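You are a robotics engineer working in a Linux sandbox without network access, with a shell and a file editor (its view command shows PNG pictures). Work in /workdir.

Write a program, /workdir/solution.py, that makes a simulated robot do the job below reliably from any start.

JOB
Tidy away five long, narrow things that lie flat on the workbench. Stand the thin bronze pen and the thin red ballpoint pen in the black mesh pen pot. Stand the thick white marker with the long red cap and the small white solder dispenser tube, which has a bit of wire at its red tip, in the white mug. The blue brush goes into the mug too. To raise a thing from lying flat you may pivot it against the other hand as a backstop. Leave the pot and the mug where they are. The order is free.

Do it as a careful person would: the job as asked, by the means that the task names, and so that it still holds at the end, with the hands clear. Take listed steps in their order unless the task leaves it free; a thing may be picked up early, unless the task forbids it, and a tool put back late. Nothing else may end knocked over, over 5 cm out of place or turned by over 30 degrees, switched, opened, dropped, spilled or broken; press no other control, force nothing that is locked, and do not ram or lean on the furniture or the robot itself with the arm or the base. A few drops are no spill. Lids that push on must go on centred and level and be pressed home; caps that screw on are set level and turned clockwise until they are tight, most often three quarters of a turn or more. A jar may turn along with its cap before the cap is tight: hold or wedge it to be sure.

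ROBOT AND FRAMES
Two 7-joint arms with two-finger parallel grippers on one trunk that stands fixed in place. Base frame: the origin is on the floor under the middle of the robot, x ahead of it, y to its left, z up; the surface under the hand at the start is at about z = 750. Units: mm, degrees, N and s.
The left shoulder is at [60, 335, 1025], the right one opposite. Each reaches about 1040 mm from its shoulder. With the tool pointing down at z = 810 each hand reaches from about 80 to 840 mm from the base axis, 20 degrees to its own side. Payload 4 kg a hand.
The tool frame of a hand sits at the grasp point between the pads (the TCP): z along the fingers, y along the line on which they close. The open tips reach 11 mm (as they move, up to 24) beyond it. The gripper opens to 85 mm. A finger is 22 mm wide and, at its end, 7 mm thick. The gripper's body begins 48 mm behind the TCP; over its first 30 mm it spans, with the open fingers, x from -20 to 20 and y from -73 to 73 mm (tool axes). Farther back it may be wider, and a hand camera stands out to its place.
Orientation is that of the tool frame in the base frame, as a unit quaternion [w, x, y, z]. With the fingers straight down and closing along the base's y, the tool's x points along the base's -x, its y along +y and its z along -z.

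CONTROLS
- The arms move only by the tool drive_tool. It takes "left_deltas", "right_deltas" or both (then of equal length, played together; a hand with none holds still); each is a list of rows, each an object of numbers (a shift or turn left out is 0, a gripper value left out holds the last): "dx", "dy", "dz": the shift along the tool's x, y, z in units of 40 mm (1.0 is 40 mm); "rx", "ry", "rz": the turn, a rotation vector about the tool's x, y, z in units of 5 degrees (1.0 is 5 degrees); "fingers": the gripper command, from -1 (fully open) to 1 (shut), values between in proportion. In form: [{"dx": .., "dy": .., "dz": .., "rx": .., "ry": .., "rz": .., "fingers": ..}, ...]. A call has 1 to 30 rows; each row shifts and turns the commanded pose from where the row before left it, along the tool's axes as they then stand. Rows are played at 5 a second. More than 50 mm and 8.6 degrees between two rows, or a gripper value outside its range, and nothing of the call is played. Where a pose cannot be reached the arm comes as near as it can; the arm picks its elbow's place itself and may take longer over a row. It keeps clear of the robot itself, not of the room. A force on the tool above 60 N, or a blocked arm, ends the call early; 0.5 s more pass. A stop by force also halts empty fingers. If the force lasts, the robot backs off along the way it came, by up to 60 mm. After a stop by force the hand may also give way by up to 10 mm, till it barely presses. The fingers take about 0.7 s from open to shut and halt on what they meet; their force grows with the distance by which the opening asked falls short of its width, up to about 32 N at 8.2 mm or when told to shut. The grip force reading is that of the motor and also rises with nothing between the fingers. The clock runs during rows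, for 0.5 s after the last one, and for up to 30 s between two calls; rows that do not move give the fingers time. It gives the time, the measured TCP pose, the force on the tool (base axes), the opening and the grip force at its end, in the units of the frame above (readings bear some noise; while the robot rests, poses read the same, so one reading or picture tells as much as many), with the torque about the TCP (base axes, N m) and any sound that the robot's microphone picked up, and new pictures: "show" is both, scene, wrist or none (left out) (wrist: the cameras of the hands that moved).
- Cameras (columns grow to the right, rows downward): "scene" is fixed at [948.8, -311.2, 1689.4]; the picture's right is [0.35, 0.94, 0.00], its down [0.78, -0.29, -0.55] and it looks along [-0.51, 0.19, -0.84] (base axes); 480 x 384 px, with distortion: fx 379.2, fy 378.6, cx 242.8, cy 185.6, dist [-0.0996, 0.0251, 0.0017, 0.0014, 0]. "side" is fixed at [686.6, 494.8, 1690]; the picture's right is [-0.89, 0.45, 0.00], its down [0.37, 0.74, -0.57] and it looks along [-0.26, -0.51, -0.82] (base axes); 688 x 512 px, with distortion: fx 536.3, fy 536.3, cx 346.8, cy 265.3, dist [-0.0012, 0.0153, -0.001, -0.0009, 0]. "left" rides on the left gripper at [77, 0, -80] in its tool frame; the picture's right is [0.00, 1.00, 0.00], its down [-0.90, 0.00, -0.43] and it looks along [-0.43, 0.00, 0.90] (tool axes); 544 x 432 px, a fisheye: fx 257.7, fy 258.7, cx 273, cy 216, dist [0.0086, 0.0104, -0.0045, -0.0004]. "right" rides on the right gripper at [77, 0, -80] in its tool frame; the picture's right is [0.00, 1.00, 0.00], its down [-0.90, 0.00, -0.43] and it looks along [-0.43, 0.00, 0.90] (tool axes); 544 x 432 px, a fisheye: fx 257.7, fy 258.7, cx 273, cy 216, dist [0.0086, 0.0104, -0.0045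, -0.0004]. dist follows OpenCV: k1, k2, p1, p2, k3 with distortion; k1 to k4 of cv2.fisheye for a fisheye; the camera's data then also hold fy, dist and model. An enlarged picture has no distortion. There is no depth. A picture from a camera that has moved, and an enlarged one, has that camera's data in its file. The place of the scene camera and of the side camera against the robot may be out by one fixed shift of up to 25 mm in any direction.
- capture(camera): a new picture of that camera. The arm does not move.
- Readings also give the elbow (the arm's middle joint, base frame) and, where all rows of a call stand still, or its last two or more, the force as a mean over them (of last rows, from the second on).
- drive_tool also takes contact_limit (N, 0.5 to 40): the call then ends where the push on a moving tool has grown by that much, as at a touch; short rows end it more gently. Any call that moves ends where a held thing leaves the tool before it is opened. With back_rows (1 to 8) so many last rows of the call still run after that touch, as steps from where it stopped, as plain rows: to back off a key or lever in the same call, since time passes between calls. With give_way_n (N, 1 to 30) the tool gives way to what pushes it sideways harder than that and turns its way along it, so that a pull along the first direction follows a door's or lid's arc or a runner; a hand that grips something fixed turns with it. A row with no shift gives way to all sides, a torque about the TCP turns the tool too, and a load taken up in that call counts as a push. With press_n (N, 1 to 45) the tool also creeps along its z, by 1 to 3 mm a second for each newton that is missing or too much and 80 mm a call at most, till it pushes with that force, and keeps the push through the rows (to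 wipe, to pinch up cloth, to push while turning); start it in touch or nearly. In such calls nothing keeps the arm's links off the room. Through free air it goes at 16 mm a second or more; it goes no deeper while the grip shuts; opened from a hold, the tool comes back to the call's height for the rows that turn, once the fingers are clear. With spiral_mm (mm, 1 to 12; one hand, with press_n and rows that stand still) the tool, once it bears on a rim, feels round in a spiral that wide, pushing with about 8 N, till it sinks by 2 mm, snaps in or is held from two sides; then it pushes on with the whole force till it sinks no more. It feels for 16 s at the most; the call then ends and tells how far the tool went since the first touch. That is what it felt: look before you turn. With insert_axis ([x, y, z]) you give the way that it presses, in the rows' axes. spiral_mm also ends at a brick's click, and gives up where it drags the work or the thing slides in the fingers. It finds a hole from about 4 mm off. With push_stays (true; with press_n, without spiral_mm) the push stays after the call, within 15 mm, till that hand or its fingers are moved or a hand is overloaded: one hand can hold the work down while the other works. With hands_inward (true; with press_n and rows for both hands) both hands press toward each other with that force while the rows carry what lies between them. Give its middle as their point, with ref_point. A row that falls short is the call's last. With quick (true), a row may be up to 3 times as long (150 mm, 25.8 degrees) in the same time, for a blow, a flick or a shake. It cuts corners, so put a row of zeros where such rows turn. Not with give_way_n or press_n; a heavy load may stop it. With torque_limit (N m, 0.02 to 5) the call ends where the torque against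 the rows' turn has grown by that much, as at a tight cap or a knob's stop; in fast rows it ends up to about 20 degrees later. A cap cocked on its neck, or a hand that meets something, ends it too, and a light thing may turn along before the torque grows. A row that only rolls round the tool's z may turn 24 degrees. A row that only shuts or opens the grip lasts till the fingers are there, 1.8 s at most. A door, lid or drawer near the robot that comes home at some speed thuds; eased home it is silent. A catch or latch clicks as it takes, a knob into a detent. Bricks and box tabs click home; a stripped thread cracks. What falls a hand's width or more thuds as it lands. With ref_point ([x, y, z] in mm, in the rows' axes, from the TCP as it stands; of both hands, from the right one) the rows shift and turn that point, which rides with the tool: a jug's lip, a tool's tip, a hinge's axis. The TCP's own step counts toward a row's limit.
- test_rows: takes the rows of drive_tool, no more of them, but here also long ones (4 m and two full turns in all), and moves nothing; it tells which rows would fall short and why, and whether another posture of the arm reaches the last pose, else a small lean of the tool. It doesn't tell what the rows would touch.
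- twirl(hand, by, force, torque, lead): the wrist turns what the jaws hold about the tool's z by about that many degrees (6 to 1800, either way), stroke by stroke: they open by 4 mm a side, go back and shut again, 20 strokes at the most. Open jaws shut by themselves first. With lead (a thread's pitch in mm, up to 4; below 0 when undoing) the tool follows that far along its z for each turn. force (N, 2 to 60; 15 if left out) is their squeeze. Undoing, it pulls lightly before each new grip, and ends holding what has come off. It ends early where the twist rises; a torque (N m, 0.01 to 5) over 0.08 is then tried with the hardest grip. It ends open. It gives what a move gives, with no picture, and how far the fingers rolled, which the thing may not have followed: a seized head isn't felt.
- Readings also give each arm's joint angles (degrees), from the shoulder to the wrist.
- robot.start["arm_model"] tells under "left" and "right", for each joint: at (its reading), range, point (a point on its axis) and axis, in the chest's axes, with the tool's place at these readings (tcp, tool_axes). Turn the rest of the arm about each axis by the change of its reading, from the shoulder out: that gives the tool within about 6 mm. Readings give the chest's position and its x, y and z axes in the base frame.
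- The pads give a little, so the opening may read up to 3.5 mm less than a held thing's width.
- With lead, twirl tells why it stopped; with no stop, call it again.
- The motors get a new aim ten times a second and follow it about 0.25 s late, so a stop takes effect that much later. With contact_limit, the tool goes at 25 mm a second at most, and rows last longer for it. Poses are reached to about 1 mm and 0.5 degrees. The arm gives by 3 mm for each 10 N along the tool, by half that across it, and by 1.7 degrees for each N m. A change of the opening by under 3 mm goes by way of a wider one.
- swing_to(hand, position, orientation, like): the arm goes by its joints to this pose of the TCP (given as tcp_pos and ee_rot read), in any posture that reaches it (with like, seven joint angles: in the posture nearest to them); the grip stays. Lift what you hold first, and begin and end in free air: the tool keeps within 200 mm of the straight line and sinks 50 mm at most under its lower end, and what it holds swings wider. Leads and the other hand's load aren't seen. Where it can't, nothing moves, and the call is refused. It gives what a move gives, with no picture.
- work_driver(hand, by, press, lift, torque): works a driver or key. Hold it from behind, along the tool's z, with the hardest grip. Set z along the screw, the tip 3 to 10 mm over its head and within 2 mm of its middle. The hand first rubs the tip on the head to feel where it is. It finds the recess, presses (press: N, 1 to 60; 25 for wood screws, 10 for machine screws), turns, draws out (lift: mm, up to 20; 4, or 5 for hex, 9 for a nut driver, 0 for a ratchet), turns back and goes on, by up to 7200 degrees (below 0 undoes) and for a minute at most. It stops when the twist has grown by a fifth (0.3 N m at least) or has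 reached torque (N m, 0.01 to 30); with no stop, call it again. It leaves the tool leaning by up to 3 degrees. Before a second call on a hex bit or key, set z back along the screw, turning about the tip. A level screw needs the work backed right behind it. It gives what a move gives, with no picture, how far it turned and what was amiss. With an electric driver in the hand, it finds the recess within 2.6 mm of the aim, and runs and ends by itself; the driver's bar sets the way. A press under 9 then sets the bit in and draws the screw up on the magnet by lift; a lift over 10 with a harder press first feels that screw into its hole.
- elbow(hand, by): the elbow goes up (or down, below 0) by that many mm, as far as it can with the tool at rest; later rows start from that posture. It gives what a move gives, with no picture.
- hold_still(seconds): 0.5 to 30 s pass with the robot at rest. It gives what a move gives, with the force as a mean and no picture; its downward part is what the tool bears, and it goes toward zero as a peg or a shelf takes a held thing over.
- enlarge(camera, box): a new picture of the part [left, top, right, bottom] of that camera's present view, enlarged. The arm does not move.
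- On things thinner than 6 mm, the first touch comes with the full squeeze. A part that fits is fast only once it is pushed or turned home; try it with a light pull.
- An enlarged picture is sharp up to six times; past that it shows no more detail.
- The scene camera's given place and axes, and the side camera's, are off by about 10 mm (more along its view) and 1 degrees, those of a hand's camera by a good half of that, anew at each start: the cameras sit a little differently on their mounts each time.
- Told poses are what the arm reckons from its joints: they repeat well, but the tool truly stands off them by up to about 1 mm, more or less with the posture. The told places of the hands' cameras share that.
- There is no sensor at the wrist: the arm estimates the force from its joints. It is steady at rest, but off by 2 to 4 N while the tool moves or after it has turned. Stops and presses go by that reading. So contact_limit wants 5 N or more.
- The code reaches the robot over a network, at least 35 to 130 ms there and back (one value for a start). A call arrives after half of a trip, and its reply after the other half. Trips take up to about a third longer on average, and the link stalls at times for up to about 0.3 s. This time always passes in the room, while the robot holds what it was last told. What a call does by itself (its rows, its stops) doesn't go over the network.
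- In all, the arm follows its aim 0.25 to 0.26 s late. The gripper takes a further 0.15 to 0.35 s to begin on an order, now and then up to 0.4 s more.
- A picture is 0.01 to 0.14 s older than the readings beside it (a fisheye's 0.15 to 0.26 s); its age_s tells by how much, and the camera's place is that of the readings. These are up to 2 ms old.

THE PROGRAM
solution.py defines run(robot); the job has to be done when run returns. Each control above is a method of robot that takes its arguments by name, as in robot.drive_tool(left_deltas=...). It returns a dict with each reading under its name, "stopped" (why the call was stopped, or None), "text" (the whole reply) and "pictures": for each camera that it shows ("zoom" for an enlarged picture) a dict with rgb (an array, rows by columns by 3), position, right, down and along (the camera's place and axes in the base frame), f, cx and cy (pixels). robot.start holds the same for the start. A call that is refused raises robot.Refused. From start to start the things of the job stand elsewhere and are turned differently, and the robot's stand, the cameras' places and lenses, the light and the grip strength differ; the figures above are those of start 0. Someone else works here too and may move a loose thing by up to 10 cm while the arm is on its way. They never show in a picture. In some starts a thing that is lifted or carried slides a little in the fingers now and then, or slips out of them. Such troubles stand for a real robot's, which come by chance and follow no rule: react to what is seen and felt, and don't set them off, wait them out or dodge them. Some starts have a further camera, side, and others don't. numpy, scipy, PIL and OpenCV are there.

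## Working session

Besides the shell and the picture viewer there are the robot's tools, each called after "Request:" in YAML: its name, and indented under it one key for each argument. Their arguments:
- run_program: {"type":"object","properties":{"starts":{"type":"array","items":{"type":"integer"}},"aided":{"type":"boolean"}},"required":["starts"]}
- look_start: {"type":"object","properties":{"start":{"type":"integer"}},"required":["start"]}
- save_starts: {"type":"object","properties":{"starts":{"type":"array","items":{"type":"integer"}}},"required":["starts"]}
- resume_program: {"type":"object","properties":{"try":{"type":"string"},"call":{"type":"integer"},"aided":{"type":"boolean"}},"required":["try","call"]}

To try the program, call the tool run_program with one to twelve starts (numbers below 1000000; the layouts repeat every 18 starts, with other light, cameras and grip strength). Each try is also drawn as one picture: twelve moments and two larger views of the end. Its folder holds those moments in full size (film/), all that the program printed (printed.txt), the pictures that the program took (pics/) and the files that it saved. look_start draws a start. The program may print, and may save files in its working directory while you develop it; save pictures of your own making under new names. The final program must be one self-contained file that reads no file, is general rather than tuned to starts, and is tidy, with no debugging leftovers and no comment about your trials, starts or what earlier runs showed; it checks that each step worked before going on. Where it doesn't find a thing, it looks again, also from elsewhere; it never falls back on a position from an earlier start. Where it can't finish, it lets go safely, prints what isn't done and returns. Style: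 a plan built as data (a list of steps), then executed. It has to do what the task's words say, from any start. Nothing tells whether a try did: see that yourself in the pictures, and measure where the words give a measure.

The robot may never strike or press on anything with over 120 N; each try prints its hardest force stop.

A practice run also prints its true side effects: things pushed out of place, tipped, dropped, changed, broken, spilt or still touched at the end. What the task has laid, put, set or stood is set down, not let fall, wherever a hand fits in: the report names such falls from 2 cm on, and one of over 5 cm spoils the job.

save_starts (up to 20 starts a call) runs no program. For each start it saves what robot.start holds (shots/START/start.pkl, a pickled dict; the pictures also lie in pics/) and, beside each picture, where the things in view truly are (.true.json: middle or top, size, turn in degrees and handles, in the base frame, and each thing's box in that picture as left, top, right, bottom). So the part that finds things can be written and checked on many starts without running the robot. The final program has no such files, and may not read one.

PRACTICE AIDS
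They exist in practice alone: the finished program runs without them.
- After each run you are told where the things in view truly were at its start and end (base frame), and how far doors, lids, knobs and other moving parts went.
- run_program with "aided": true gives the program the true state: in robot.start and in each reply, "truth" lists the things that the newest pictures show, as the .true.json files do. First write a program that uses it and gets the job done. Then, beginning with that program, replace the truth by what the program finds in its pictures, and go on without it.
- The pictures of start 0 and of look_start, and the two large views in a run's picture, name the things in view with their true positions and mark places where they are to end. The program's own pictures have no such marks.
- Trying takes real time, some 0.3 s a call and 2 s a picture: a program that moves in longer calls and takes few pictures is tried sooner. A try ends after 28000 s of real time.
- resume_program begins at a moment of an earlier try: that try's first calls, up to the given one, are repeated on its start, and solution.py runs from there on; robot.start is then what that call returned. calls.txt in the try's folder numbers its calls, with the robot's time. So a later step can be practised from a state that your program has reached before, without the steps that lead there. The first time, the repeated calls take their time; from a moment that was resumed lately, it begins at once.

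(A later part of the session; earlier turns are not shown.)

```bash
cd /workdir; sed -n 520,960p solution.py
```

```text
    for levels, slack in ((3, 2.0), (1, 0.5)):
        moved, pairs = [View(view.picture, mount) for view in views], []
        images = [grain(view) for view in moved]
        for i, j in combinations(range(len(views)), 2):
            spots = cv2.goodFeaturesToTrack(images[i], 250, 0.02, 12, mask=np.uint8(usable[i] & usable[j]), blockSize=9)
            if spots is None:
                continue
            others, found, error = cv2.calcOpticalFlowPyrLK(images[i], images[j], spots, None, maxLevel=levels)
            good = (found[:, 0] > 0) & (error[:, 0] < 22)
            a, b = [np.c_[corner + step * cells[good, 0], np.full(good.sum(), BENCH)] for cells in (spots, others)]
            pairs.append((i, j, moved[i].project(a), moved[j].project(b)))
        for scale in (2 * slack, 0.7 * slack):
            mount = least_squares(misfit, mount, loss="cauchy", f_scale=scale, x_scale=[8, 8, 8, 1, 1, 1], max_nfev=25, ftol=1e-5).x
    return mount


def outline_match(views, points, tangents, widths, colours, cup=None):
    """For points along a rod: from 0 to 1, how far the views show its colour there, set off on both sides.
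    `cup` is the middle of a rim and its radius, for a rod that can only be seen through that rim."""
    total, weight, widths = 0.02, 0.2, widths[:, None]
    for view in views:
        sight = view.position - points
        distance = np.linalg.norm(sight, axis=-1, keepdims=True)
        side = np.cross(tangents, sight / distance)
        slant = np.linalg.norm(side, axis=-1, keepdims=True) + 1e-6
        side = side / slant
        front = points + 0.4 * widths * np.cross(side, tangents)
        within, beyond = (0.18 if cup else 0.3) * widths * side, (widths / 2 + 1.4 + 1.5 * distance / view.focal[0]) * side
        inner = view.sample(view.tones, np.stack([front + within, front - within]))
        outer = view.sample(view.tones, np.stack([points + beyond, points - beyond]))
        ridge = np.maximum(0, ((inner - outer) * [1, 1.6, 1.6]).prod(axis=0).sum(axis=-1))
        coloured = np.zeros(ridge.shape)
        for colour in set(colours):
            coloured[..., colours == colour] = np.sqrt(passes_for(colour, inner[..., colours == colour, :]).prod(axis=0))
        seen = view.sample(view.visible, front) * np.minimum(1, 4 * slant[..., 0]) * np.minimum(1, 330 / distance[..., 0]) ** 3
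        if cup:
            crossing = points + sight * np.maximum(0, cup[0][2] - points[..., 2:]) / sight[..., 2:]
            seen = seen * ((points[..., 2] > cup[0][2]) | (np.linalg.norm(crossing - cup[0], axis=-1) < cup[1]))
        total, weight = total + seen * coloured * ridge / (ridge + 0.05), weight + seen
    return total / weight


def likeness(views, guesses, cup=None):
    """From 0 to 1, how well each guess at a thing matches the views. Many guesses are taken in halves, to spare memory."""
    if guesses.centre.size > 2000:
        halves = zip(np.array_split(guesses.centre, 2), np.array_split(guesses.axis, 2))
        return np.concatenate([likeness(views, Thing(guesses.kind, *half), cup) for half in halves])
    places, widths, colours, part = guesses.kind.marks
    axes = guesses.axis[..., None, :]
    match = outline_match(views, guesses.centre[..., None, :] + places[:, None] * axes, axes, widths, colours, cup)
    parts = np.stack([match[..., part == number].mean(axis=-1) for number in range(-2, part.max() + 1)])
    return (0.7 * match[..., part >= 0].mean(axis=-1) + 0.3 * parts[2:].min(axis=0)) * (1 - 0.6 * parts[:2]).prod(axis=0)


def climb(score, start, steps, rounds=6):
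    """The best score near `start`, and its parameters. `score` takes the parameters as columns."""
    best, steps = np.array(start, float), np.array(steps, float)
    moves = np.array(list(product((0, -1, 1, -2, 2) if len(best) < 4 else (0, -1, 1), repeat=len(best))))
    for _ in range(rounds):
        guesses = best + moves * steps
        scores = score(*guesses.T)
        best, steps = guesses[scores.argmax()], steps * 0.62
    return float(scores.max()), best


def distinct_best(guesses, scores, apart, count):
    """The best rows of guesses, no two of them alike to within `apart` in every column."""
    guesses, chosen = guesses[np.argsort(-scores)], []
    while len(guesses) and len(chosen) < count:
        chosen.append(guesses[0])
        guesses = guesses[(np.abs(guesses - guesses[0]) > apart).any(axis=1)]
    return chosen


def refit(views, thing):
    """The likeness and the place of a thing on the bench that is close to where it is thought to be."""
    score, best = climb(lambda *move: likeness(views, thing.moved(*move)), (0, 0, 0), (2.5, 2.5, 2.5))
    return score, thing.moved(*best)


def within_reach(points):
    return (points[..., 0] > 200) & (np.hypot(points[..., 0], np.abs(points[..., 1]) - 200) < 860) & (np.abs(points[..., 1]) < 650)


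def find_lying(views, kind, others):
    """The likeness and the place of the best matches for a lying thing anywhere in the views, but for where `others` are."""
    first, last, _, key = [part for part in kind.parts if part[3] in ("red", "blue", "bronze")][-1]
    (places, _, colours, part), found = kind.marks, []

    def is_apart(thing):
        return all((np.linalg.norm(thing.spine[:, None] - other.spine, axis=2).min(axis=1) < 7).mean() < 0.4 for other in others)

    for view in views:
        grid = bench_grid(view.position[:2] - 420, (840, 840), 3.0) + (kind.height + 2) * UP
        shade, tones = view.shade(key, grid), view.sample(view.tones, grid)
        narrow = shade * np.linalg.norm(tones - cv2.blur(tones, (9, 9)), axis=2).clip(0, 0.3) * within_reach(grid)
        narrow *= shade - cv2.blur(shade, (13, 13)) > 0.1
        for other in others:
            ends = (other.spine[[0, -1], :2] - grid[0, 0, :2]) / 3
            cv2.line(narrow, *map(tuple, np.int32(ends.round())), 0, round(other.kind.width / 3) + 1)
        seeds = grid.reshape(-1, 3)[np.argsort(-narrow, axis=None)[:min(1500, 1 + (narrow > 0.04).sum())]]
        azimuths = np.tile(np.arange(0, 360, 5.0), len(seeds))
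        centres, scores = np.repeat(seeds, 72, axis=0) - (first + last) / 2 * heading(azimuths), 1
        for place, colour in zip(places[part >= 0][::2], colours[::2]):
            scores = scores * (0.25 + view.shade(colour, centres + place * heading(azimuths)))
            keep = np.argsort(-scores)[:max(3000, int(0.7 * len(scores)))]
            centres, azimuths, scores = centres[keep], azimuths[keep], scores[keep]
        guesses = np.c_[centres[:, :2], azimuths]
        for guess in distinct_best(guesses, likeness([view], lying(kind, *guesses.T)), (25, 25, 20), 5):
            thing = refit([view], lying(kind, *guess))[1]
            found += [(*thing.centre[:2], azimuth_of(thing.axis))] * is_apart(thing)
    guesses = np.reshape(found, (-1, 3))
    guesses = distinct_best(guesses, likeness(views, lying(kind, *guesses.T)), (8, 8, 20), 8) if found else []
    fits = [refit(views, lying(kind, *guess)) for guess in guesses]
    return sorted((fit for fit in fits if is_apart(fit[1])), key=itemgetter(0), reverse=True)


def find_upright(views, kind, cups):
    """The likeness and the place of the best matches for a thing that stands on its end on the bench, outside the cups."""
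    feet = bench_grid((200, -650), (860, 1300), 3.0)
    feet = feet[np.all([within_reach(feet)] + [np.linalg.norm(level(feet - centre), axis=-1) > 45 for centre in cups], axis=0)]
    for top in kind.ends:
        first, last, _, colour = kind.parts[-1 if top > 0 else 0]
        centres = feet + kind.length / 2 * UP
        votes = sum(view.shade(colour, centres + top * (first + last) / 2 * UP) for view in views)
        centres = centres[np.argsort(-votes)[:5000]]
        best = likeness(views, Thing(kind, centres, np.broadcast_to(top * UP, centres.shape))).argmax()
        yield refit(views, Thing(kind, centres[best], top * UP))


def cup_likeness(views, name, x, y):
    """From 0 to 1, how well the views show the cup's rim, and under it the mug's wall or the mesh pot's solid base."""
    cup, around = CUPS[name], heading(np.arange(0, 360, 12.0))
    foot = np.stack(np.broadcast_arrays(x, y, BENCH), axis=-1)[..., None, :]
    rim = foot + (cup.rim - 1) * UP + (cup.inner + cup.outer + 1) / 2 * around
    match = outline_match(views, rim, np.cross(UP, around), np.full(30, 4.0), np.full(30, cup.colour)).mean(axis=-1)
    total, weight = 0, 0.05
    for view in views:
        if cup.mesh:
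            points, beyond = [foot + (cup.outer + step) * around + cup.floor * UP for step in (-6, 4)]
            step = np.linalg.norm(view.sample(view.tones, points) - view.sample(view.tones, beyond), axis=-1)
            shown = view.shade(cup.colour, points) * ramp(step, 0.15, 0.5)
        else:
            points = foot + cup.inner * around + 65 * UP
            shown = view.shade(cup.colour, points)
        total, weight = total + shown.mean(axis=-1), weight + view.sample(view.visible, points).mean(axis=-1)
    return np.sqrt(match * ramp(total / weight, 0.15, 0.9)) if cup.mesh else match * ramp(total / weight, 0.1, 0.6)


def fit_cup(views, name, centre):
    score, best = climb(lambda x, y: cup_likeness(views, name, x, y), centre[:2], (2, 2), rounds=5)
    return score, np.r_[best, 0]


def find_cup(views, name):
    """The likeness and the place of the best match for a cup anywhere in the views."""
    cup, found = CUPS[name], []
    ring = np.abs(np.hypot(*np.mgrid[-25:26, -25:26]) * 2 - (cup.inner + cup.outer) / 2)
    kernel = np.where(ring < 2, 1 / (ring < 2).sum(), 0) - np.where(abs(ring - 6) < 1.5, 1 / (abs(ring - 6) < 1.5).sum(), 0)
    for view in views:
        grid = bench_grid(view.position[:2] - 330, (660, 660), 2.0) + (cup.rim - 2) * UP
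        ringed = cv2.filter2D(view.shade(cup.colour, grid), -1, kernel) * within_reach(grid)
        seeds = grid.reshape(-1, 3)[np.argsort(-ringed, axis=None)[:800], :2]
        found += distinct_best(seeds, cup_likeness([view], name, *seeds.T), (10, 10), 3)
    found = sorted(found, key=lambda centre: -cup_likeness(views, name, *centre))[:3]
    return max((fit_cup(views, name, centre) for centre in found), key=itemgetter(0))


def find_handle(views, name, centre):
    """The azimuth of a cup's handle."""
    cup, azimuths = CUPS[name], np.arange(0, 360, 5.0)
    outward = heading(azimuths)[:, None]
    bend = np.radians(np.linspace(-20, 100, 7))[:, None]
    points = centre + (cup.outer + 10 + 23 * np.cos(bend)) * outward + (BENCH + 55 + 25 * np.sin(bend)) * UP
    tangents = np.cos(bend) * UP - np.sin(bend) * outward
    return azimuths[outline_match(views, points, tangents, np.full(7, 10.0), np.full(7, cup.colour)).mean(axis=1).argmax()]


def fit_standing(views, name, cup, centre, top):
    """The likeness and the place of a thing that stands in a cup, its head up if `top` is 1."""
    kind, shape = KINDS[name], CUPS[cup]
    room = shape.inner + 1 - kind.radii[[0, 14] if top > 0 else [-1, 6]]
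    floor, rim = centre + (BENCH + shape.floor + 1) * UP, centre + (BENCH + shape.rim) * UP
    first, last, width, colour = kind.parts[-1 if top > 0 else 0]

    def standing(*guess):
        foot, passage = np.stack([*guess[:2], 0 * guess[0]], axis=-1), np.stack([*guess[2:], 0 * guess[0]], axis=-1)
        rising = unit(rim + passage - floor - foot)
        return Thing(kind, floor + foot + rising * kind.length / 2, top * rising)

    def score(*guess):
        fits = (np.hypot(*guess[:2]) < room[0] + 1) & (np.hypot(*guess[2:]) < room[1] + 1)
        things = standing(*guess)
        crown = things.at(last - 4 if top > 0 else first + 4) + 0.2 * width * heading(np.arange(0, 360, 60.0))[:, None]
        shown = sum(view.shade(colour, crown).mean(axis=0) for view in views)
        seen = sum(view.sample(view.visible, crown).mean(axis=0) for view in views)
        return np.sqrt(likeness(views, things, (rim, shape.inner))) * (shown / (seen + 0.7)) ** 2 * fits

    feet, passages = [[(x, y) for x, y in product(np.arange(-32, 33, step), repeat=2) if np.hypot(x, y) < radius]
                      for step, radius in zip((6.4, 4.0), room + 1)]
    guesses = np.array([foot + passage for foot, passage in product(feet, passages)])
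    value, best = max((climb(score, guess, (4, 4, 2.5, 2.5)) for guess in distinct_best(guesses, score(*guesses.T), 9, 3)),
                      key=itemgetter(0))
    return value, standing(*best)


def edges_along(view, held):
    """The pattern of ends, bands and print along a held thing, which is given in the tool frame."""
    kind = held.kind
    places = np.arange(-kind.length / 2 - 6, kind.length / 2 + 7)
    radii = np.interp(places, kind.places, kind.radii)[:, None]
    face = np.cross([0, 1, 0], held.axis)
    face = face * np.sign(face @ CAMERA)[..., None]
    points = held.centre[..., None, :] + places[:, None] * held.axis[..., None, :] + 0.7 * radii * face[..., None, :]
    tones = np.mean([view.sample(view.tones, view.from_tool(points + radii * [0, side, 0])) for side in (-0.45, -0.15, 0.15, 0.45)], axis=0)
    steps = (((tones[..., 2:, :] - tones[..., :-2, :]) * [1, 1.6, 1.6]) ** 2).sum(axis=-1)
    edges = steps / (steps + 0.04)
    return unit(edges - edges.mean(axis=-1, keepdims=True))


def fit_held(view, pattern, held, grip):
    """How well a held thing shows the pattern that it had when it was gripped, and where it now sits in the hand."""
    along, turn = np.array(list(product(np.arange(-24.0, 25), np.arange(-36, 36.1, 0.75)))).T
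    scores = edges_along(view, held.slipped(grip, along, turn)) @ pattern
    best = (scores - 0.06 * np.log1p((along ** 2 + turn ** 2) / 9)).argmax()
    return scores[best], held.slipped(grip, along[best], turn[best])


# ---------------------------------------------------------------- what is known of the bench

class World:
    """The cups and the five things by their shapes; all else as the space that no view has shown to be empty."""
    CORNER, SIZE, CELL = np.array([150.0, -750.0]), (950, 1500), 3.0

    def __init__(self):
        self.cups = {}      # name -> its axis, [x, y, 0]
        self.handles = {}   # cup -> the azimuth of its handle
        self.things = {}    # name -> Thing, where it was last seen
        self.inside = {}    # name -> the cup it stands in
        self.sights = []    # views, each with the distance of its pixels from what is not bare
        self.first_views = []   # of the bench as it was at the start
        self.edge = 0.0     # x of the bench's near edge
        self.bulk = self.wood = None    # maps: the distance into clutter, and into bare wood

    def place_cup(self, cup, centre):
        """Move a cup, and with it what stands in it; return by how much."""
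        shift, self.cups[cup] = centre - self.cups.get(cup, centre), centre
        for name in self.inside:
            if self.inside[name] == cup:
                self.things[name] = replace(self.things[name], centre=self.things[name].centre + shift)
        return shift

    def cups_near(self, points):
        """The cups that would be in the way of these points if they stood a hand's width from their places."""
        low = points[points[:, 2] < BENCH + 160]
        return [cup for cup, centre in self.cups.items() if np.linalg.norm(level(low - centre), axis=1).min() < CUPS[cup].outer + 110]

    def rings(self, without=None):
        """The cups and the things as upright rings: x, y, inner and outer radius, top."""
        rows = [(-1e4, 0, 0, 0, BENCH)]
        for name, centre in self.cups.items():
            cup = CUPS[name]
            rows.append((*centre[:2], cup.inner, cup.outer, BENCH + cup.rim))
            for reach in np.arange(cup.outer + 12, cup.handle, 8):
                rows.append((*(centre + reach * heading(self.handles[name]))[:2], -1e3, 12, BENCH + cup.rim - 6))
        for name, thing in self.things.items():
            if name != without:
                rows += [(x, y, -1e3, radius, z + radius) for (x, y, z), radius in zip(thing.spine, thing.kind.radii)]
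        return np.array(rows)

    def chart(self, views):
        """Note what these views show to be empty: all between a camera and the bare bench, or the floor before it."""
        grid = bench_grid(self.CORNER, self.SIZE, self.CELL)
        balls = np.array([(x, y, z, outer) for x, y, _, outer, top in self.rings()
                          for z in np.arange(top - outer / 2, BENCH, -outer - 5)]).reshape(-1, 4)
        centres, radii = balls[:, :3], balls[:, 3]
        masks = [view.bare(view.showing(centres, radii + 22)) for view in views]
        wooden = np.any([(view.sample(wood * view.visible, grid) > 0.5) & (np.linalg.norm(grid - view.position, axis=2) < 600)
                         for view, (wood, _) in zip(views, masks)], axis=0).astype(np.uint8)
        self.edge = grid[0, np.argmax(wooden[abs(grid[:, 0, 1] - 200) < 200].mean(axis=0) > 0.4), 0]
        self.sights, self.first_views = [], self.first_views or views
        for view, (wood, mat) in zip(views, masks):
            floor = view.on_bench(np.dstack(np.indices(wood.shape)[::-1]) + 0.01)
            empty = wood | mat | view.showing(centres, 1.1 * radii + 6) | ((floor[..., 0] < self.edge + 10) & (floor[..., 1] > -440))
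            self.sights.append((view, cv2.distanceTransform(empty | (view.visible == 0), cv2.DIST_L2, 3) * view.visible))
        for thing in self.things.values():
            cv2.line(wooden, *map(tuple, np.int32((thing.spine[[0, -1], :2] - self.CORNER) / self.CELL)), 1, 10)
        clear = np.uint8(self.clearance(grid) > 1)
        self.bulk, self.wood = [self.CELL * cv2.distanceTransform(mask, cv2.DIST_L2, 3) for mask in (1 - clear, wooden & clear)]

    def read(self, chart, points):
        cells = np.int32((points[..., :2] - self.CORNER) / self.CELL + 0.5).clip(0, np.array(chart.shape[::-1]) - 1)
        return chart[cells[..., 1], cells[..., 0]]

    def is_evident(self, score, thing):
        """Whether a match for a thing on the bench counts. None does where a cup is. For a lying thing it takes more
        if that should be in a cup, and less where the first views showed nothing like it."""
        if any(np.linalg.norm(level(thing.spine - centre), axis=1).min() < CUPS[cup].inner - 4 for cup, centre in self.cups.items()):
            return False
        if thing.is_upright:
            return score > 0.32
        new = self.first_views and likeness(self.first_views, thing) < score / 3
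        return score > thing.kind.evident[0] * (1.15 if thing.name in self.inside else 0.7 if new else 1)

    def clearance(self, points):
        """How much empty space has been seen around each point."""
        return np.max([view.sample(apart, points) * np.linalg.norm(points - view.position, axis=-1) / view.focal[0]
                       for view, apart in self.sights], axis=0)

    def clutter_risk(self, points):
        """From 0 to 1, the risk that one of the points meets something else. Wide things are taken to be tall."""
        points = points[points[:, 0] > self.edge]
        heights = np.maximum(0, points[:, 2] - BENCH) / (38 + 3 * self.read(self.bulk, points))
        points, weights = points[heights < 3], 1 / (1 + heights[heights < 3] ** 3)
        return float((weights * ramp(self.clearance(points), 7, 1)).max()) if len(points) else 0.0

    def spill_risk(self, points, cup):
        """From 0 to 1, the harm if a thing fell at each point: off the bench, into a cup other than `cup`, or on clutter."""
        risks = [ramp(points[..., 0] - self.edge, 70, 10), 0.4 * (self.read(self.bulk, points) > 0)]
        risks += [ramp(np.linalg.norm(level(points - centre), axis=-1), 95, 55) for name, centre in self.cups.items() if name != cup]
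        return np.max(risks, axis=0)

    def free_places(self, thing):
        """Ways to lay the thing on bare wood, the handiest first."""
        x, y, azimuth = np.array(list(product(self.edge + np.arange(85, 440, 25), range(-450, 480, 25), (90, -90, 135, -135, 45, -45)))).T
        spots = lying(thing.kind, x, y, azimuth)
        lines = spots.centre[:, None] + np.linspace(-80, 80, 9)[:, None] * spots.axis[:, None]
        rooms = np.minimum(self.read(self.wood, lines).min(axis=1), 60)
        costs = np.linalg.norm(spots.centre - thing.centre, axis=1) - 4 * rooms + 50 * (abs(azimuth) != 90)
        rings = self.rings(without=thing.name)
        good = [i for i in np.flatnonzero(rooms > 28) if gap(lines[i], rings) > 35]
        return [lying(thing.kind, *spot) for spot in distinct_best(np.c_[x, y, azimuth][good], -costs[good], (45, 45, 20), 80)]


# ---------------------------------------------------------------- planning

@dataclass(frozen=True)
class Hold:
    """A thing in a hand. `thing` is in the tool frame and held at `place`; `top` is 1 if its head is to go on top."""
    hand: str
    thing: Thing
    place: float
    top: int

    @property
    def foot(self):
        return self.thing.at(-self.top * self.thing.kind.length / 2)

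    @property
    def upright_tilt(self):
        down = -self.top * self.thing.axis
        return np.degrees(np.arctan2(down[2], down[0])) - 90

    def seen_from(self, pose):
        return Thing(self.thing.kind, pose.to_base(self.thing.centre), pose.axes @ self.thing.axis)


@dataclass(frozen=True)
class Pick:
    hold: Hold
    pose: Pose
    cost: float
    posture: np.ndarray = None  # the joints at the hover pose

    @property
    def hover(self):
        return self.pose.shifted(HOVER)


def lying_grip(thing, place, top, tilt, offset=0.0):
    """The pose with the pads' lower corner just over the bench, beside a place on a lying thing, or by `offset` to one side."""
    corner = level(thing.at(place)) + (BENCH + 0.8) * UP
    return Pose(corner, azimuth_of(-top * thing.axis), tilt).placed(np.array([-11.0, offset, TIP]), corner)


def upright_grip(thing, place, azimuth):
    """The same grip after a quarter turn, for a thing that stands on its end."""
    corner = thing.at(place) - (thing.kind.height + 2) * heading(azimuth)
    return Pose(corner, azimuth, -38).placed(np.array([-11.0, 0, TIP]), corner)


def held_in(pose, thing):
    """The thing in the tool frame, once the fingers have centred it."""
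    return Thing(thing.kind, pose.to_tool(thing.centre) * [1, 0, 1], unit(thing.axis @ pose.axes * [1, 0, 1]))


def withdrawal(pose):
    """The way of the opened fingers off a thing that they have stood in a cup."""
    back = pose.shifted(-35 * pose.axes[:, 2] + 25 * UP)
    return [back, back.shifted(90 * UP)]


def in_and_out(pose):
    return [pose.shifted(APPROACH), pose, *withdrawal(pose)]


def turned_to(start, pose):
    """The pose, with its azimuth counted on from that of `start` either way round; the shorter turn first."""
    spin = wrap(pose.azimuth - start.azimuth)
    return [replace(pose, azimuth=start.azimuth + turn) for turn in (spin, spin - np.copysign(360, spin)) if abs(turn) < 250]


class Planner:
    """Chooses grips and paths that the arms can follow and that keep clear of what is known."""

    def __init__(self, arms, world):
        self.arms, self.world = arms, world
        self.failed = []    # the poses of picks that came to nothing

    def ways_up(self, hand, pose, q, margin=4.0):
        """Clear ways for an empty hand from a pose to the cruising height: the pose up there, and its joints."""
        arm, rings = self.arms[hand], self.world.rings()
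        inward = unit(level(arm.shoulder - pose.p))
        if pose.p[2] > CRUISE - 25:
            yield pose, q
        for pull, share, rise in product((0, 70), (1, 0.5, 0), (0, 60)):
            high = Pose(pose.at_height(max(pose.p[2], CRUISE + rise)).p + pull * inward, pose.azimuth, share * pose.tilt)
            path = path_through([pose, high])
            reached = arm.follow(q, path, margin)
            if reached is not None and (share == 1 and not pull or all(gap(step.to_base(hand_points(40)), rings) > 5 for step in path)):
                yield high, reached

    def swing_is_clear(self, hand, first, last):
        """Whether the hand stays high and ahead of the trunk on the way between two postures."""
        for u in np.linspace(0, 1, 14)[1:-1]:
            p, axes, joints, _ = self.arms[hand].forward(first + (last - first) * u)
            points = p + hand_points(85)[::5] @ axes.T
            if points[:, 2].min() < BENCH + 175 or points[:, 0].min() < 110 or joints[3, 2] < BENCH + 300:
                return False
        return True

    def transfer(self, hand, start, q, pose, postures):
        """For an empty hand: the pose to rise to, the postures to swing through and the pose to come down from.
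        To and from the far sides it goes by way of a posture that is drawn in, short of the tall gear."""
        rises = list(islice(self.ways_up(hand, start, q), 4)) or list(self.ways_up(hand, start, q, margin=-20))
        far_side = bool(max(abs(start.p[1]), abs(pose.p[1])) > 550)
        for drawn_in, goal in product((far_side, not far_side), postures):
            for (high, last), (up, first) in product(self.ways_up(hand, pose, goal), rises):
                stops = [np.array([0, 5, 0, 85, 0, 90, (first[6] + last[6]) / 2])] * drawn_in + [last]
                if all(self.swing_is_clear(hand, a, b) for a, b in zip([first] + stops, stops)):
                    return up, stops, high
```

```bash
cd /workdir; sed -n 960,1521p solution.py
```

```text
                    return up, stops, high
        raise Trouble(f"there is no clear way for the {hand} hand")

    def grip_cost(self, thing, pose):
        """How tight the room is for the open hand at a thing."""
        points = pose.to_base(hand_points(thing.kind.open_width))
        clear = gap(points, self.world.rings(without=thing.name))
        return np.inf if clear < 2 else 2 * max(0, 14 - clear) + 8 * max(0, 5 - clear) + 100 * self.world.clutter_risk(points)

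    def picks(self, thing, choices):
        """Grips that are clear and in reach, the best first, from (place, top, pose, cost) choices."""
        found = []
        for place, top, pose, cost in choices:
            cost += self.grip_cost(thing, pose) + 10 * sum(np.linalg.norm(failed.p - pose.p) < 6 for failed in self.failed)
            for hand, side in SIDE.items():
                across = max(0, -side * thing.centre[1])
                if np.isfinite(cost) and across < 260:
                    found.append(Pick(Hold(hand, held_in(pose, thing), place, top), pose, cost + across / 15))
        return sorted(found, key=lambda pick: pick.cost)

    def postured(self, pick):
        """The pick in each posture from which the arm gets down to the thing, and up to the cruising height."""
        hand, arm = pick.hold.hand, self.arms[pick.hold.hand]
        return [replace(pick, posture=q) for q in arm.postures(pick.hover)[:4]
                if arm.follow(q, path_through([pick.hover, pick.pose])) is not None and next(self.ways_up(hand, pick.hover, q), None)]

    def can_carry(self, hold, q, poses, after, margin=4.0):
        """Whether the arm can carry its thing clear of the cups and the other things, and then go on through `after`."""
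        path, kind, rings = path_through(poses), hold.thing.kind, self.world.rings(without=hold.thing.name)

        def spare(pose):
            spine, points = hold.seen_from(pose).spine, pose.to_base(hand_points(kind.release_width))
            return min(gap(points, rings), gap(spine, rings) - kind.width / 2, spine[:, 2].min() - BENCH - 22)

        least = min(4, spare(poses[0]) - 0.5)
        return (self.arms[hold.hand].follow(q, path + path_through([poses[-1], *after]), margin) is not None
                and all(spare(pose) > least for pose in path))

    def meets_clutter(self, hold, poses):
        points = np.vstack([hold.thing.spine, hand_points(hold.thing.kind.open_width)[::6]])
        return self.world.clutter_risk(np.vstack([pose.to_base(points) for pose in path_through(poses)])) > 0.2

    def safest(self, hold, q, poses, after, cup=None):
        """Of a way to carry a thing and the detours to its end, the one over the ground where a fall does least harm."""
        def harm(way):
            spines = np.array([hold.seen_from(pose).spine for pose in path_through(way)])
            return (0.02 + self.world.spill_risk(spines, cup).mean(axis=1)).sum() + 0.3 * (way is not poses)

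        start, end, ways = poses[0], poses[-1], [poses]
        across, high = heading(azimuth_of(end.p - start.p) + 90), max(pose.p[2] for pose in poses)
        for share, side in product((0.45, 0.75), range(-180, 181, 45)):
            stop = between(start, end, share).at_height(high).shifted(side * across)
            if stop.p[0] < max(start.p[0], end.p[0], self.world.edge + 330):
                ways += [[start, stop, end], [start, start.at_height(high), stop, end]]
        return next(way for way in sorted(ways, key=harm)
                    if way is poses or (not self.meets_clutter(hold, way) and self.can_carry(hold, q, way, after)))

    def set_downs(self, hold, cup, blocked=(), keep=None):
        """For each side of the cup the best pose that stands the held thing in a free lane; the best first.
        `blocked` are points where its foot has met something, `keep` an azimuth to prefer."""
        kind, centre = hold.thing.kind, self.world.cups[cup]
        rings, points = self.world.rings(without=hold.thing.name), hand_points(hold.thing.kind.release_width)
        hindrances = np.vstack([rings] + [(x, y, -1e3, 3, z) for x, y, z in blocked])
        floor = centre + (BENCH + CUPS[cup].floor + 1) * UP
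        spots = floor + np.array([r * heading(a) for r in (0, 6, 12, 17, 22) for a in range(0, 360, 20 if r > 6 else 60 if r else 360)])
        outward, found = azimuth_of(centre - self.arms[hold.hand].shoulder), []
        for azimuth in range(-180, 180, 15):
            best = (np.inf, None)
            for lean, height in kind.stances:
                pose = Pose(floor, azimuth, hold.upright_tilt + lean).placed(hold.foot, height * UP)
                spines = spots[:, None] + hold.seen_from(pose).spine
                lanes = (gaps(spines.reshape(-1, 3), hindrances).reshape(len(spots), -1) - kind.radii).min(axis=1)
                for i in np.argsort(-lanes)[:12]:
                    cost = 3 * max(0, 9 - lanes[i]) + 1.5 * height + lean / 4
                    if cost >= best[0]:
                        break
                    clear = gap(pose.to_base(points) + spots[i], rings)
                    cost += 2 * max(0, 10 - clear)
                    if clear > 2 and cost < best[0]:
                        best = (cost, pose.shifted(spots[i]))
            if best[1]:
                awkward = abs(abs(wrap(azimuth - outward)) - 100) / 15 if keep is None else abs(wrap(azimuth - keep)) ** 0.5
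                found.append((best[0] + awkward, best[1]))
        return [pose for _, pose in sorted(found, key=itemgetter(0))]

    def carry(self, hold, start, q, downs, margin):
        """A way from `start` to over the first of the set-down poses that has one, and that pose; or None.
        At the way's end the hand's camera has the cup in view."""
        shoulder = self.arms[hold.hand].shoulder
        for end in (end for down in downs for end in turned_to(start, down)):
            over = replace(end.shifted(APPROACH), tilt=max(end.tilt, -38))
            risen = start.at_height(max(over.p[2], start.p[2]))
            midway = between(risen, over, 0.5)
            away = level(midway.p - shoulder)
            handy = midway.shifted(unit(away) * np.clip(np.linalg.norm(away), 470, 540) - away)
            near = np.linalg.norm(over.p - start.p) < 60
            for stops in [[]] * int(near) + [[handy], [midway], [risen, handy], [risen, midway]]:
                if self.can_carry(hold, q, [start, *stops, over], in_and_out(end), margin):
                    return [start, *stops, over], end
        return None

    def standing(self, thing, cup, limit=np.inf, tries=10):
        """The best pick that costs less than `limit` and from which the thing can be stood in the cup; or None."""
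        choices = []
        for rank, (place, top) in enumerate(zip(thing.kind.grips, thing.kind.tops)):
            if not thing.is_upright:
                choices += [(place, top, lying_grip(thing, place, top, tilt), 3 * rank + cost)
                            for tilt, cost in ((52, 0), (44, 3), (36, 22))]
            elif top * thing.axis[2] > 0:
                choices += [(place, top, upright_grip(thing, place, azimuth), 3 * rank) for azimuth in range(-180, 180, 30)]
        picks = self.picks(thing, choices)
        for ways in islice(filter(None, (self.postured(pick) for pick in picks if pick.cost < limit)), tries):
            downs = self.set_downs(ways[0].hold, cup)
            for pick in ways:
                if self.carry(pick.hold, pick.hover, pick.posture, downs, margin=9):
                    return pick
        return None

    def laying(self, pick, spot):
        """A way from a pick to over the pose that lays its thing at `spot`, and that pose; or None."""
        hold = pick.hold
        lay = lying_grip(spot, hold.place, hold.top, pick.pose.tilt)
        for end, height in product(turned_to(pick.pose, lay) if self.grip_cost(spot, lay) < 25 else [], (45, 105, 170)):
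            poses, after = [pick.pose.shifted(height * UP), end.shifted(height * UP)], [end, end.shifted(HOVER)]
            q = self.arms[hold.hand].follow(pick.posture, path_through([pick.hover, poses[0]]))
            if q is not None and self.can_carry(hold, q, poses, after) and not self.meets_clutter(hold, poses):
                return self.safest(hold, q, poses, after), end
        return None

    def relaying(self, thing, cup, limit=np.inf):
        """A pick, a way and a pose that lay the thing where it is easy to stand up; or None."""
        first, last = thing.kind.body
        places = [(place, abs(place - (first + last) / 2) / 4 + 40 * (place < thing.kind.clip + 15))
                  for place in np.linspace(first + 2, last - 2, 9)]
        choices = [(place + 8 * top, top, lying_grip(thing, place + 8 * top, top, tilt, offset), cost + tilt / 4 + 2 * abs(offset))
                   for (place, cost), top, tilt, offset in product(places, (1, -1), (0, 14, 28, 44), (0, -7, 7))]
        picks = self.picks(thing, choices)
        picks = list(islice((way for pick in picks if pick.cost < limit for way in self.postured(pick)), 8))
        for (ease, tries), spot in product(((12, 2), (35, 8)), self.world.free_places(thing) if picks else []):
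            for pick in (pick for pick in picks if pick.cost < picks[0].cost + 12):
                way = SIDE[pick.hold.hand] * spot.centre[1] > -260 and self.laying(pick, spot)
                if way:
                    if self.standing(spot, cup, ease, tries):
                        return pick, *way
                    break
        return None


# ---------------------------------------------------------------- moving the hands

class Hands:
    """Drives the arms, and keeps the last readings and the commanded poses."""

    def __init__(self, robot):
        self.robot, self.state = robot, robot.start
        self.arms = {hand: Arm(robot.start, hand) for hand in SIDE}
        self.aim = {hand: self.measured(hand) for hand in SIDE}

    def call(self, control, **arguments):
        try:
            return getattr(self.robot, control)(**arguments)
        except self.robot.Refused as refusal:
            raise Trouble(f"{control} was refused: {refusal}") from None

    def measured(self, hand):
        turn = Rotation.from_quat(np.roll(self.state[f"{hand}_ee_rot"], -1))
        return np.array(self.state[f"{hand}_tcp_pos"]), turn.as_matrix()

    def pose(self, hand, near=0.0):
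        """The commanded pose, with its azimuth within half a turn of `near`."""
        p, axes = self.aim[hand]
        azimuth = near + wrap(azimuth_of(axes[:, 1]) + 90 - near)
        return Pose(p, azimuth, np.degrees(np.arctan2(axes[:, 2] @ heading(azimuth), -axes[2, 2])))

    def joints(self, hand):
        return np.array(self.state[f"{hand}_joint angles"])

    def opening(self, hand):
        return self.state[f"{hand}_opening"]

    def drive(self, hand, poses, step=36.0, turn=7.5, **options):
        """Go through the poses on straight legs; return why the arm stopped short, if it did."""
        path = path_through([self.pose(hand, near=poses[0].azimuth), *poses], step, turn)
        for first in range(0, len(path), 30):
            (p, axes), rows = self.aim[hand], []
            for pose in path[first:first + 30]:
                shift = (pose.p - p) @ axes / 40
                spin = Rotation.from_matrix(axes.T @ pose.axes).as_rotvec(degrees=True) / 5
                rows.append(dict(zip(("dx", "dy", "dz", "rx", "ry", "rz"), map(float, [*shift, *spin]))))
                p, axes = pose.p, pose.axes
            self.state = self.call("drive_tool", **{f"{hand}_deltas": rows}, **options)
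            reached = self.measured(hand)
            short = np.linalg.norm(reached[0] - p) > 6 or np.abs(reached[1] - axes).max() > 0.06
            stopped = self.state["stopped"] or ("the arm fell short" if short else None)
            self.aim[hand] = reached if stopped else (p, axes)
            if stopped:
                return stopped
        return None

    def go(self, hand, *poses, **options):
        stopped = self.drive(hand, poses, **options)
        if stopped:
            raise Trouble(f"the {hand} hand did not get there: {stopped}")

    def feel_down(self, hand, pose, near):
        """Go slowly to a pose below; return whether the hand came that near to it. The force is only an
        estimate, so an early touch has to be felt twice at the same place."""
        before = np.inf
        while True:
            self.drive(hand, [pose], step=5, contact_limit=6)
            left = np.linalg.norm(self.pose(hand).p - pose.p)
            if left < near or left > before - 6:
                return left < near
            before = left

    def fingers(self, hand, opening):
        self.state = self.call("drive_tool", **{f"{hand}_deltas": [{"fingers": float(np.clip(1 - opening / 42.5, -1, 1))}]})

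    def swing(self, hand, q):
        """Go to a posture by the joints, on a straight line in joint space."""
        arm, first = self.arms[hand], self.joints(hand)
        count = int(np.ceil(np.abs(q - first).max() / 70 + 1e-6))
        for u in np.arange(1, count + 1) / count:
            stop = first + (q - first) * u
            p, axes, joints, _ = arm.forward(stop)
            self.state = self.call("swing_to", hand=hand, position=p.tolist(), like=stop.tolist(),
                                   orientation=np.roll(Rotation.from_matrix(axes).as_quat(), 1).tolist())
            self.aim[hand] = (p, axes)
            if self.state["stopped"] or np.linalg.norm(arm.forward(self.joints(hand))[2][3] - joints[3]) > 120:
                self.aim[hand] = self.measured(hand)
                raise Trouble(f"the {hand} arm did not swing as planned: {self.state['stopped'] or 'its elbow is elsewhere'}")

    def picture(self, hand, box=None):
        """A picture of a hand's camera or of a part of its view, placed by the arm's own readings."""
        if box is None:
            self.state = self.call("hold_still", seconds=0.5)
            picture = self.call("capture", camera=hand)["pictures"][hand]
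        else:
            picture = self.call("enlarge", camera=hand, box=box)["pictures"]["zoom"]
        p, axes = self.measured(hand)
        return {**picture, "position": p + axes @ CAMERA, "tcp": p, "tool": axes, "opening": self.opening(hand)}


# ---------------------------------------------------------------- the job

class Job:
    """The steps of the plan, and what they need."""

    def __init__(self, robot):
        self.hands, self.world = Hands(robot), World()
        self.planner = Planner(self.hands.arms, self.world)
        self.mounts = {}    # hand -> the correction of its camera's place
        self.hand = "right"  # the one at work; the other is parked
        self.hold = None    # what it holds
        self.trail = []     # the poses that it has come through since it gripped that
        self.unseen = set()  # things that were let go in a cup but not seen there
        self.in_doubt = True  # whether the bench has to be looked over before going on

    # ---- getting about

    def travel(self, hand, pose, posture=None):
        """Take an empty hand to a pose by way of the cruising height."""
        hands = self.hands
        postures = hands.arms[hand].postures(pose, near=hands.joints(hand)) if posture is None else [posture]
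        up, stops, high = self.planner.transfer(hand, hands.pose(hand), hands.joints(hand), pose, postures)
        if np.linalg.norm(up.p - hands.pose(hand).p) > 1:
            hands.go(hand, up)
        for stop in stops:
            hands.swing(hand, stop)
        if high is not pose:
            hands.go(hand, pose)

    def park(self, hand):
        pose = Pose(np.array([280.0, 600 * SIDE[hand], 1100]), -30 * SIDE[hand], 0)
        if np.linalg.norm(self.hands.pose(hand).p - pose.p) > 20:
            self.travel(hand, pose)

    def work_with(self, hand):
        self.park("left" if hand == "right" else "right")
        self.hand = hand

    # ---- looking

    def look(self, box=None):
        return View(self.hands.picture(self.hand, box), self.mounts.get(self.hand, np.zeros(6)))

    def tour(self, viewpoints):
        """Views over the bench from both hands. A hand's first views also calibrate its camera."""
        views = []
        for hand in sorted(SIDE, key=lambda hand: hand != self.hand):
            self.work_with(hand)
            taken = []
            for x, y, azimuth, tilt in viewpoints[hand]:
                try:
                    self.travel(hand, Pose(np.array([x, y, CRUISE + 20]), azimuth, tilt))
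                except Trouble as trouble:
                    print(f"Looking from where the hand is: {trouble}")
                if self.hands.opening(hand) < 80:
                    self.hands.fingers(hand, 85)
                taken.append(self.look())
            if hand not in self.mounts:
                self.mounts[hand] = calibrate(taken)
            views += [View(view.picture, self.mounts[hand]) for view in taken]
        return views

    def spot(self, views, name):
        """Note where the views show a cup, or a thing on the bench; return whether they do."""
        world = self.world
        if name in CUPS:
            score, centre = find_cup(views, name)
            if score < CUPS[name].evident:
                return False
            world.place_cup(name, centre)
            world.handles[name] = find_handle(views, name, centre)
        else:
            others = [thing for other, thing in world.things.items() if other != name]
            usual = [*find_lying(views, KINDS[name], others), *find_upright(views, KINDS[name], world.cups.values())]
            rolled = (fit for kind in ROLLED if kind.name == name for fit in find_lying(views, kind, others))
            fits = chain(sorted(usual, key=itemgetter(0), reverse=True), rolled)
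            thing = next((thing for score, thing in fits if world.is_evident(score, thing)), None)
            if thing is None:
                return False
            world.things[name] = thing
            world.inside.pop(name, None)
            self.unseen.discard(name)
        return True

    def survey(self):
        """Find the cups and all that isn't known to be in them, looking again from elsewhere for what is missing."""
        world, views = self.world, []
        missing = list(CUPS) + [name for name in KINDS if name not in world.inside or name in self.unseen]
        world.things = {name: world.things[name] for name in world.inside}
        for viewpoints in TOURS:
            views += self.tour(viewpoints)
            missing = [name for name in missing if not self.spot(views, name)]
            if not missing:
                break
        world.chart(views)
        self.in_doubt = False

    def look_down_on(self, point):
        """A view from over a point of the bench; None if the hand can't get there."""
        hand, arm = self.hand, self.hands.arms[self.hand]
        for azimuth, tilt in product((self.hands.pose(hand).azimuth, azimuth_of(point - arm.shoulder)), (3, 18, 32)):
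            eye = point + (BENCH + 320) * UP - 3 * (tilt - 3) * heading(azimuth)
            pose = Pose(eye, azimuth, tilt).placed(CAMERA, eye)
            if arm.postures(pose):
                self.travel(hand, pose)
                return self.look()
        return None

    def inspect(self, cup, views=(), lost=None):
        """Look into a cup from three sides, and note how its things stand; a `lost` thing may have fallen in."""
        world, centre, views = self.world, self.world.cups[cup], list(views)
        for side in (0, 120, 240):
            whole = self.look_down_on(centre + 45 * heading(side))
            if whole:
                corner = np.clip(whole.project(centre + (BENCH + 75) * UP) - 85, 0, np.array(whole.rgb.shape[1::-1]) - 170)
                views += [whole, self.look(box=[int(value) for value in (*corner, *(corner + 170))])]
        score, centre = fit_cup(views, cup, centre)
        if score > CUPS[cup].evident:
            world.place_cup(cup, centre)
        for name in [name for name in KINDS if world.inside.get(name) == cup] + ([lost] if lost else []):
            tops = set(KINDS[name].tops) if name == lost else (np.sign(world.things[name].axis[2]),)
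            score, thing = max((fit_standing(views, name, cup, world.cups[cup], top) for top in tops), key=itemgetter(0))
            if score > CUPS[cup].filled + 0.11 * (name == lost):
                world.things[name], world.inside[name] = thing, cup
                views = [view.without(thing) for view in views]
                self.unseen.discard(name)
            elif name != lost:
                self.unseen.add(name)

    def confirm_cup(self, cup, view):
        """Set a cup's place right by a view from over it, in which it has to be there; return by how much."""
        score, centre = fit_cup([view], cup, self.world.cups[cup])
        if score < CUPS[cup].evident:
            raise Trouble(f"the {cup} is not where it was")
        return self.world.place_cup(cup, centre)

    def confirm(self, pick, views):
        """The pick, set right by close views of its thing; it has to be there in the last of them."""
        known = self.world.things[pick.hold.thing.name]
        seen = refit(views, refit(views, known)[1])[1]
        if likeness(views[-1:], seen) < known.kind.evident[1] or np.linalg.norm(seen.spine - known.spine, axis=1).max() > 16:
            raise Trouble(f"the {known.name} is not where it was")
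        self.world.things[known.name] = seen
        turned = replace(pick.pose, azimuth=pick.pose.azimuth + np.degrees(np.arcsin(np.cross(known.axis, seen.axis)[2])))
        return replace(pick, pose=turned.placed(pick.pose.to_tool(known.centre), seen.centre))

    # ---- handling

    def check_grip(self):
        thing = self.hold.thing
        if not 4 < self.hands.opening(self.hand) < thing.kind.width + 7:
            raise Trouble(f"the {thing.name} is not in the fingers")

    def come_over(self, pick):
        """Bring the hand over a pick, and return its view from there. A nearby cup that this view doesn't show
        in its place is checked from above, lest the hand come down on it."""
        self.travel(self.hand, pick.hover, pick.posture)
        view, points = self.look(), pick.pose.to_base(hand_points(pick.hold.thing.kind.open_width))
        doubtful = [cup for cup in self.world.cups_near(points) if fit_cup([view], cup, self.world.cups[cup])[0] < CUPS[cup].evident]
        if not doubtful:
            return view
        for cup in doubtful:
            view = self.look_down_on(self.world.cups[cup])
            if view:
                self.confirm_cup(cup, view)
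        self.travel(self.hand, pick.hover, pick.posture)
        return self.look()

    def take(self, pick):
        """Grip a thing on the bench."""
        hands, hand, name = self.hands, pick.hold.hand, pick.hold.thing.name
        self.work_with(hand)
        hands.fingers(hand, pick.hold.thing.kind.open_width)
        above = self.come_over(pick)
        pick = self.confirm(pick, [above])
        hands.go(hand, pick.hover, pick.pose.shifted(28 * UP), step=12, contact_limit=10)
        pick = self.confirm(pick, [above, self.look()])
        hands.go(hand, pick.pose.shifted(24 * UP))
        if not hands.feel_down(hand, pick.pose, 4.5):
            raise Trouble(f"the fingers met something beside the {name}")
        hands.fingers(hand, 0)
        self.trail = [hands.pose(hand, near=pick.pose.azimuth)]
        self.hold = replace(pick.hold, thing=held_in(self.trail[0], self.world.things[name]))
        self.check_grip()

    def bring(self, route):
        for pose in route:
            for leg in path_through([self.trail[-1], pose], 700, 130):
                self.hands.go(self.hand, leg)
                self.trail.append(leg)
                self.check_grip()

    def lay_down(self, pose):
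        """Lower the held thing onto the bench, and let go."""
        laid = self.hold.seen_from(pose)
        self.hands.feel_down(self.hand, pose, 4.5)
        self.hands.fingers(self.hand, laid.kind.open_width)
        self.world.things[laid.name], self.hold = lying(laid.kind, *laid.centre[:2], azimuth_of(laid.axis)), None
        self.hands.go(self.hand, pose.shifted(HOVER))

    def lower_into(self, cup):
        """Turn the thing that has just been gripped upright and lower it to the cup's floor, in a free lane."""
        hands, planner, hand = self.hands, self.planner, self.hand
        gripped, blocked, end = self.hold.thing, [], None
        pattern = edges_along(self.look(), gripped)
        self.bring([self.trail[0].shifted(HOVER)])
        for _ in range(7):
            downs = planner.set_downs(self.hold, cup, blocked, keep=end and end.azimuth)
            start, q = self.trail[-1], hands.joints(hand)
            way = planner.carry(self.hold, start, q, downs, margin=4) or planner.carry(self.hold, start, q, downs, margin=1)
            if not way:
                break
            poses, end = way
            self.bring(planner.safest(self.hold, q, poses, in_and_out(end), cup)[1:])
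            view, planned = self.look(), self.hold
            score, held = fit_held(view, pattern, gripped, planned.place)
            if score < 0.4:
                raise Trouble(f"the {gripped.name} has slipped too far")
            self.hold = replace(planned, thing=held)
            shift = self.confirm_cup(cup, view)
            if np.linalg.norm(self.hold.foot - planned.foot) > 4 or np.linalg.norm(shift) > 6:
                continue
            end = end.shifted(shift)
            self.bring([end.shifted(APPROACH)])
            down = hands.feel_down(hand, end, BENCH + CUPS[cup].floor + 15 - end.to_base(self.hold.foot)[2])
            self.check_grip()
            if down:
                return
            blocked.append(hands.pose(hand).to_base(self.hold.foot))
            hands.go(hand, self.trail[-1], step=15)
        raise Trouble(f"there is no way into the {cup} for the {gripped.name}")

    def let_go_in(self, cup):
        hands, hand, name = self.hands, self.hand, self.hold.thing.name
        pose = hands.pose(hand)
        hands.fingers(hand, self.hold.thing.kind.release_width)
        self.world.things[name], self.world.inside[name], self.hold = self.hold.seen_from(pose), cup, None
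        self.unseen.add(name)
        hands.go(hand, *withdrawal(pose), step=15)

    def free_hand(self):
        """After trouble: take what is still held back the way it came, open the fingers and rise off the bench."""
        hands, hand = self.hands, self.hand
        if self.hold and hands.opening(hand) > 1.5:
            for pose in self.trail[:0:-1]:
                hands.drive(hand, [pose])
            self.lay_down(self.trail[0])
        if self.hold:
            hands.fingers(hand, self.hold.thing.kind.release_width)
            self.hold = None
        if hands.pose(hand).p[2] < BENCH + 120:
            hands.drive(hand, [hands.pose(hand).at_height(BENCH + 130)], step=15)

    def recover(self):
        if self.in_doubt:
            self.free_hand()
            self.survey()

    # ---- the steps

    def stand(self, name, cup):
        """Stand a thing in a cup, first laying it elsewhere if it is hard to get at."""
        world, planner = self.world, self.planner
        for _ in range(9):
            self.recover()
            if name not in world.things and cup in world.cups:
                self.inspect(cup, lost=name)
            if name in world.inside:
                return
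            if name not in world.things or cup not in world.cups:
                raise Trouble(f"the {name if cup in world.cups else cup} was not found")
            pick = planner.standing(world.things[name], cup)
            handy = world.things[name].is_upright or (pick and pick.cost < 30)
            aside = None if handy else planner.relaying(world.things[name], cup, pick.cost - 10 if pick else np.inf)
            if not pick and not aside:
                raise Trouble(f"there is no way to get at the {name}")
            try:
                if aside:
                    pick, route, end = aside
                    self.take(pick)
                    self.bring(route)
                    self.lay_down(end)
                else:
                    self.take(pick)
                    self.lower_into(cup)
                    self.let_go_in(cup)
                    self.inspect(cup, [self.look()])
                    self.in_doubt = name in self.unseen
            except Trouble as trouble:
                print(f"Trying again: {trouble}")
                planner.failed.append(pick.pose)
                self.in_doubt = True

    def check(self):
        """Look into both cups once more; whatever isn't seen there is looked for on the bench."""
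        self.recover()
        for cup in self.world.cups:
            self.inspect(cup)
        if self.unseen or len(self.world.inside) < len(KINDS):
            self.survey()

    def report(self):
        for name in KINDS:
            if name not in self.world.inside:
                print(f"Not done: the {name} is not put away.")
            elif name in self.unseen:
                print(f"Not sure: the {name} was let go in the {self.world.inside[name]}, but could not be seen there.")
            else:
                print(f"Done: the {name} stands in the {self.world.inside[name]}.")


def run(robot):
    job = Job(robot)
    for step, *arguments in PLAN:
        try:
            getattr(job, step)(*arguments)
        except Trouble as trouble:
            print(f"The step {(step, *arguments)} broke off: {trouble}")
    job.report()
```

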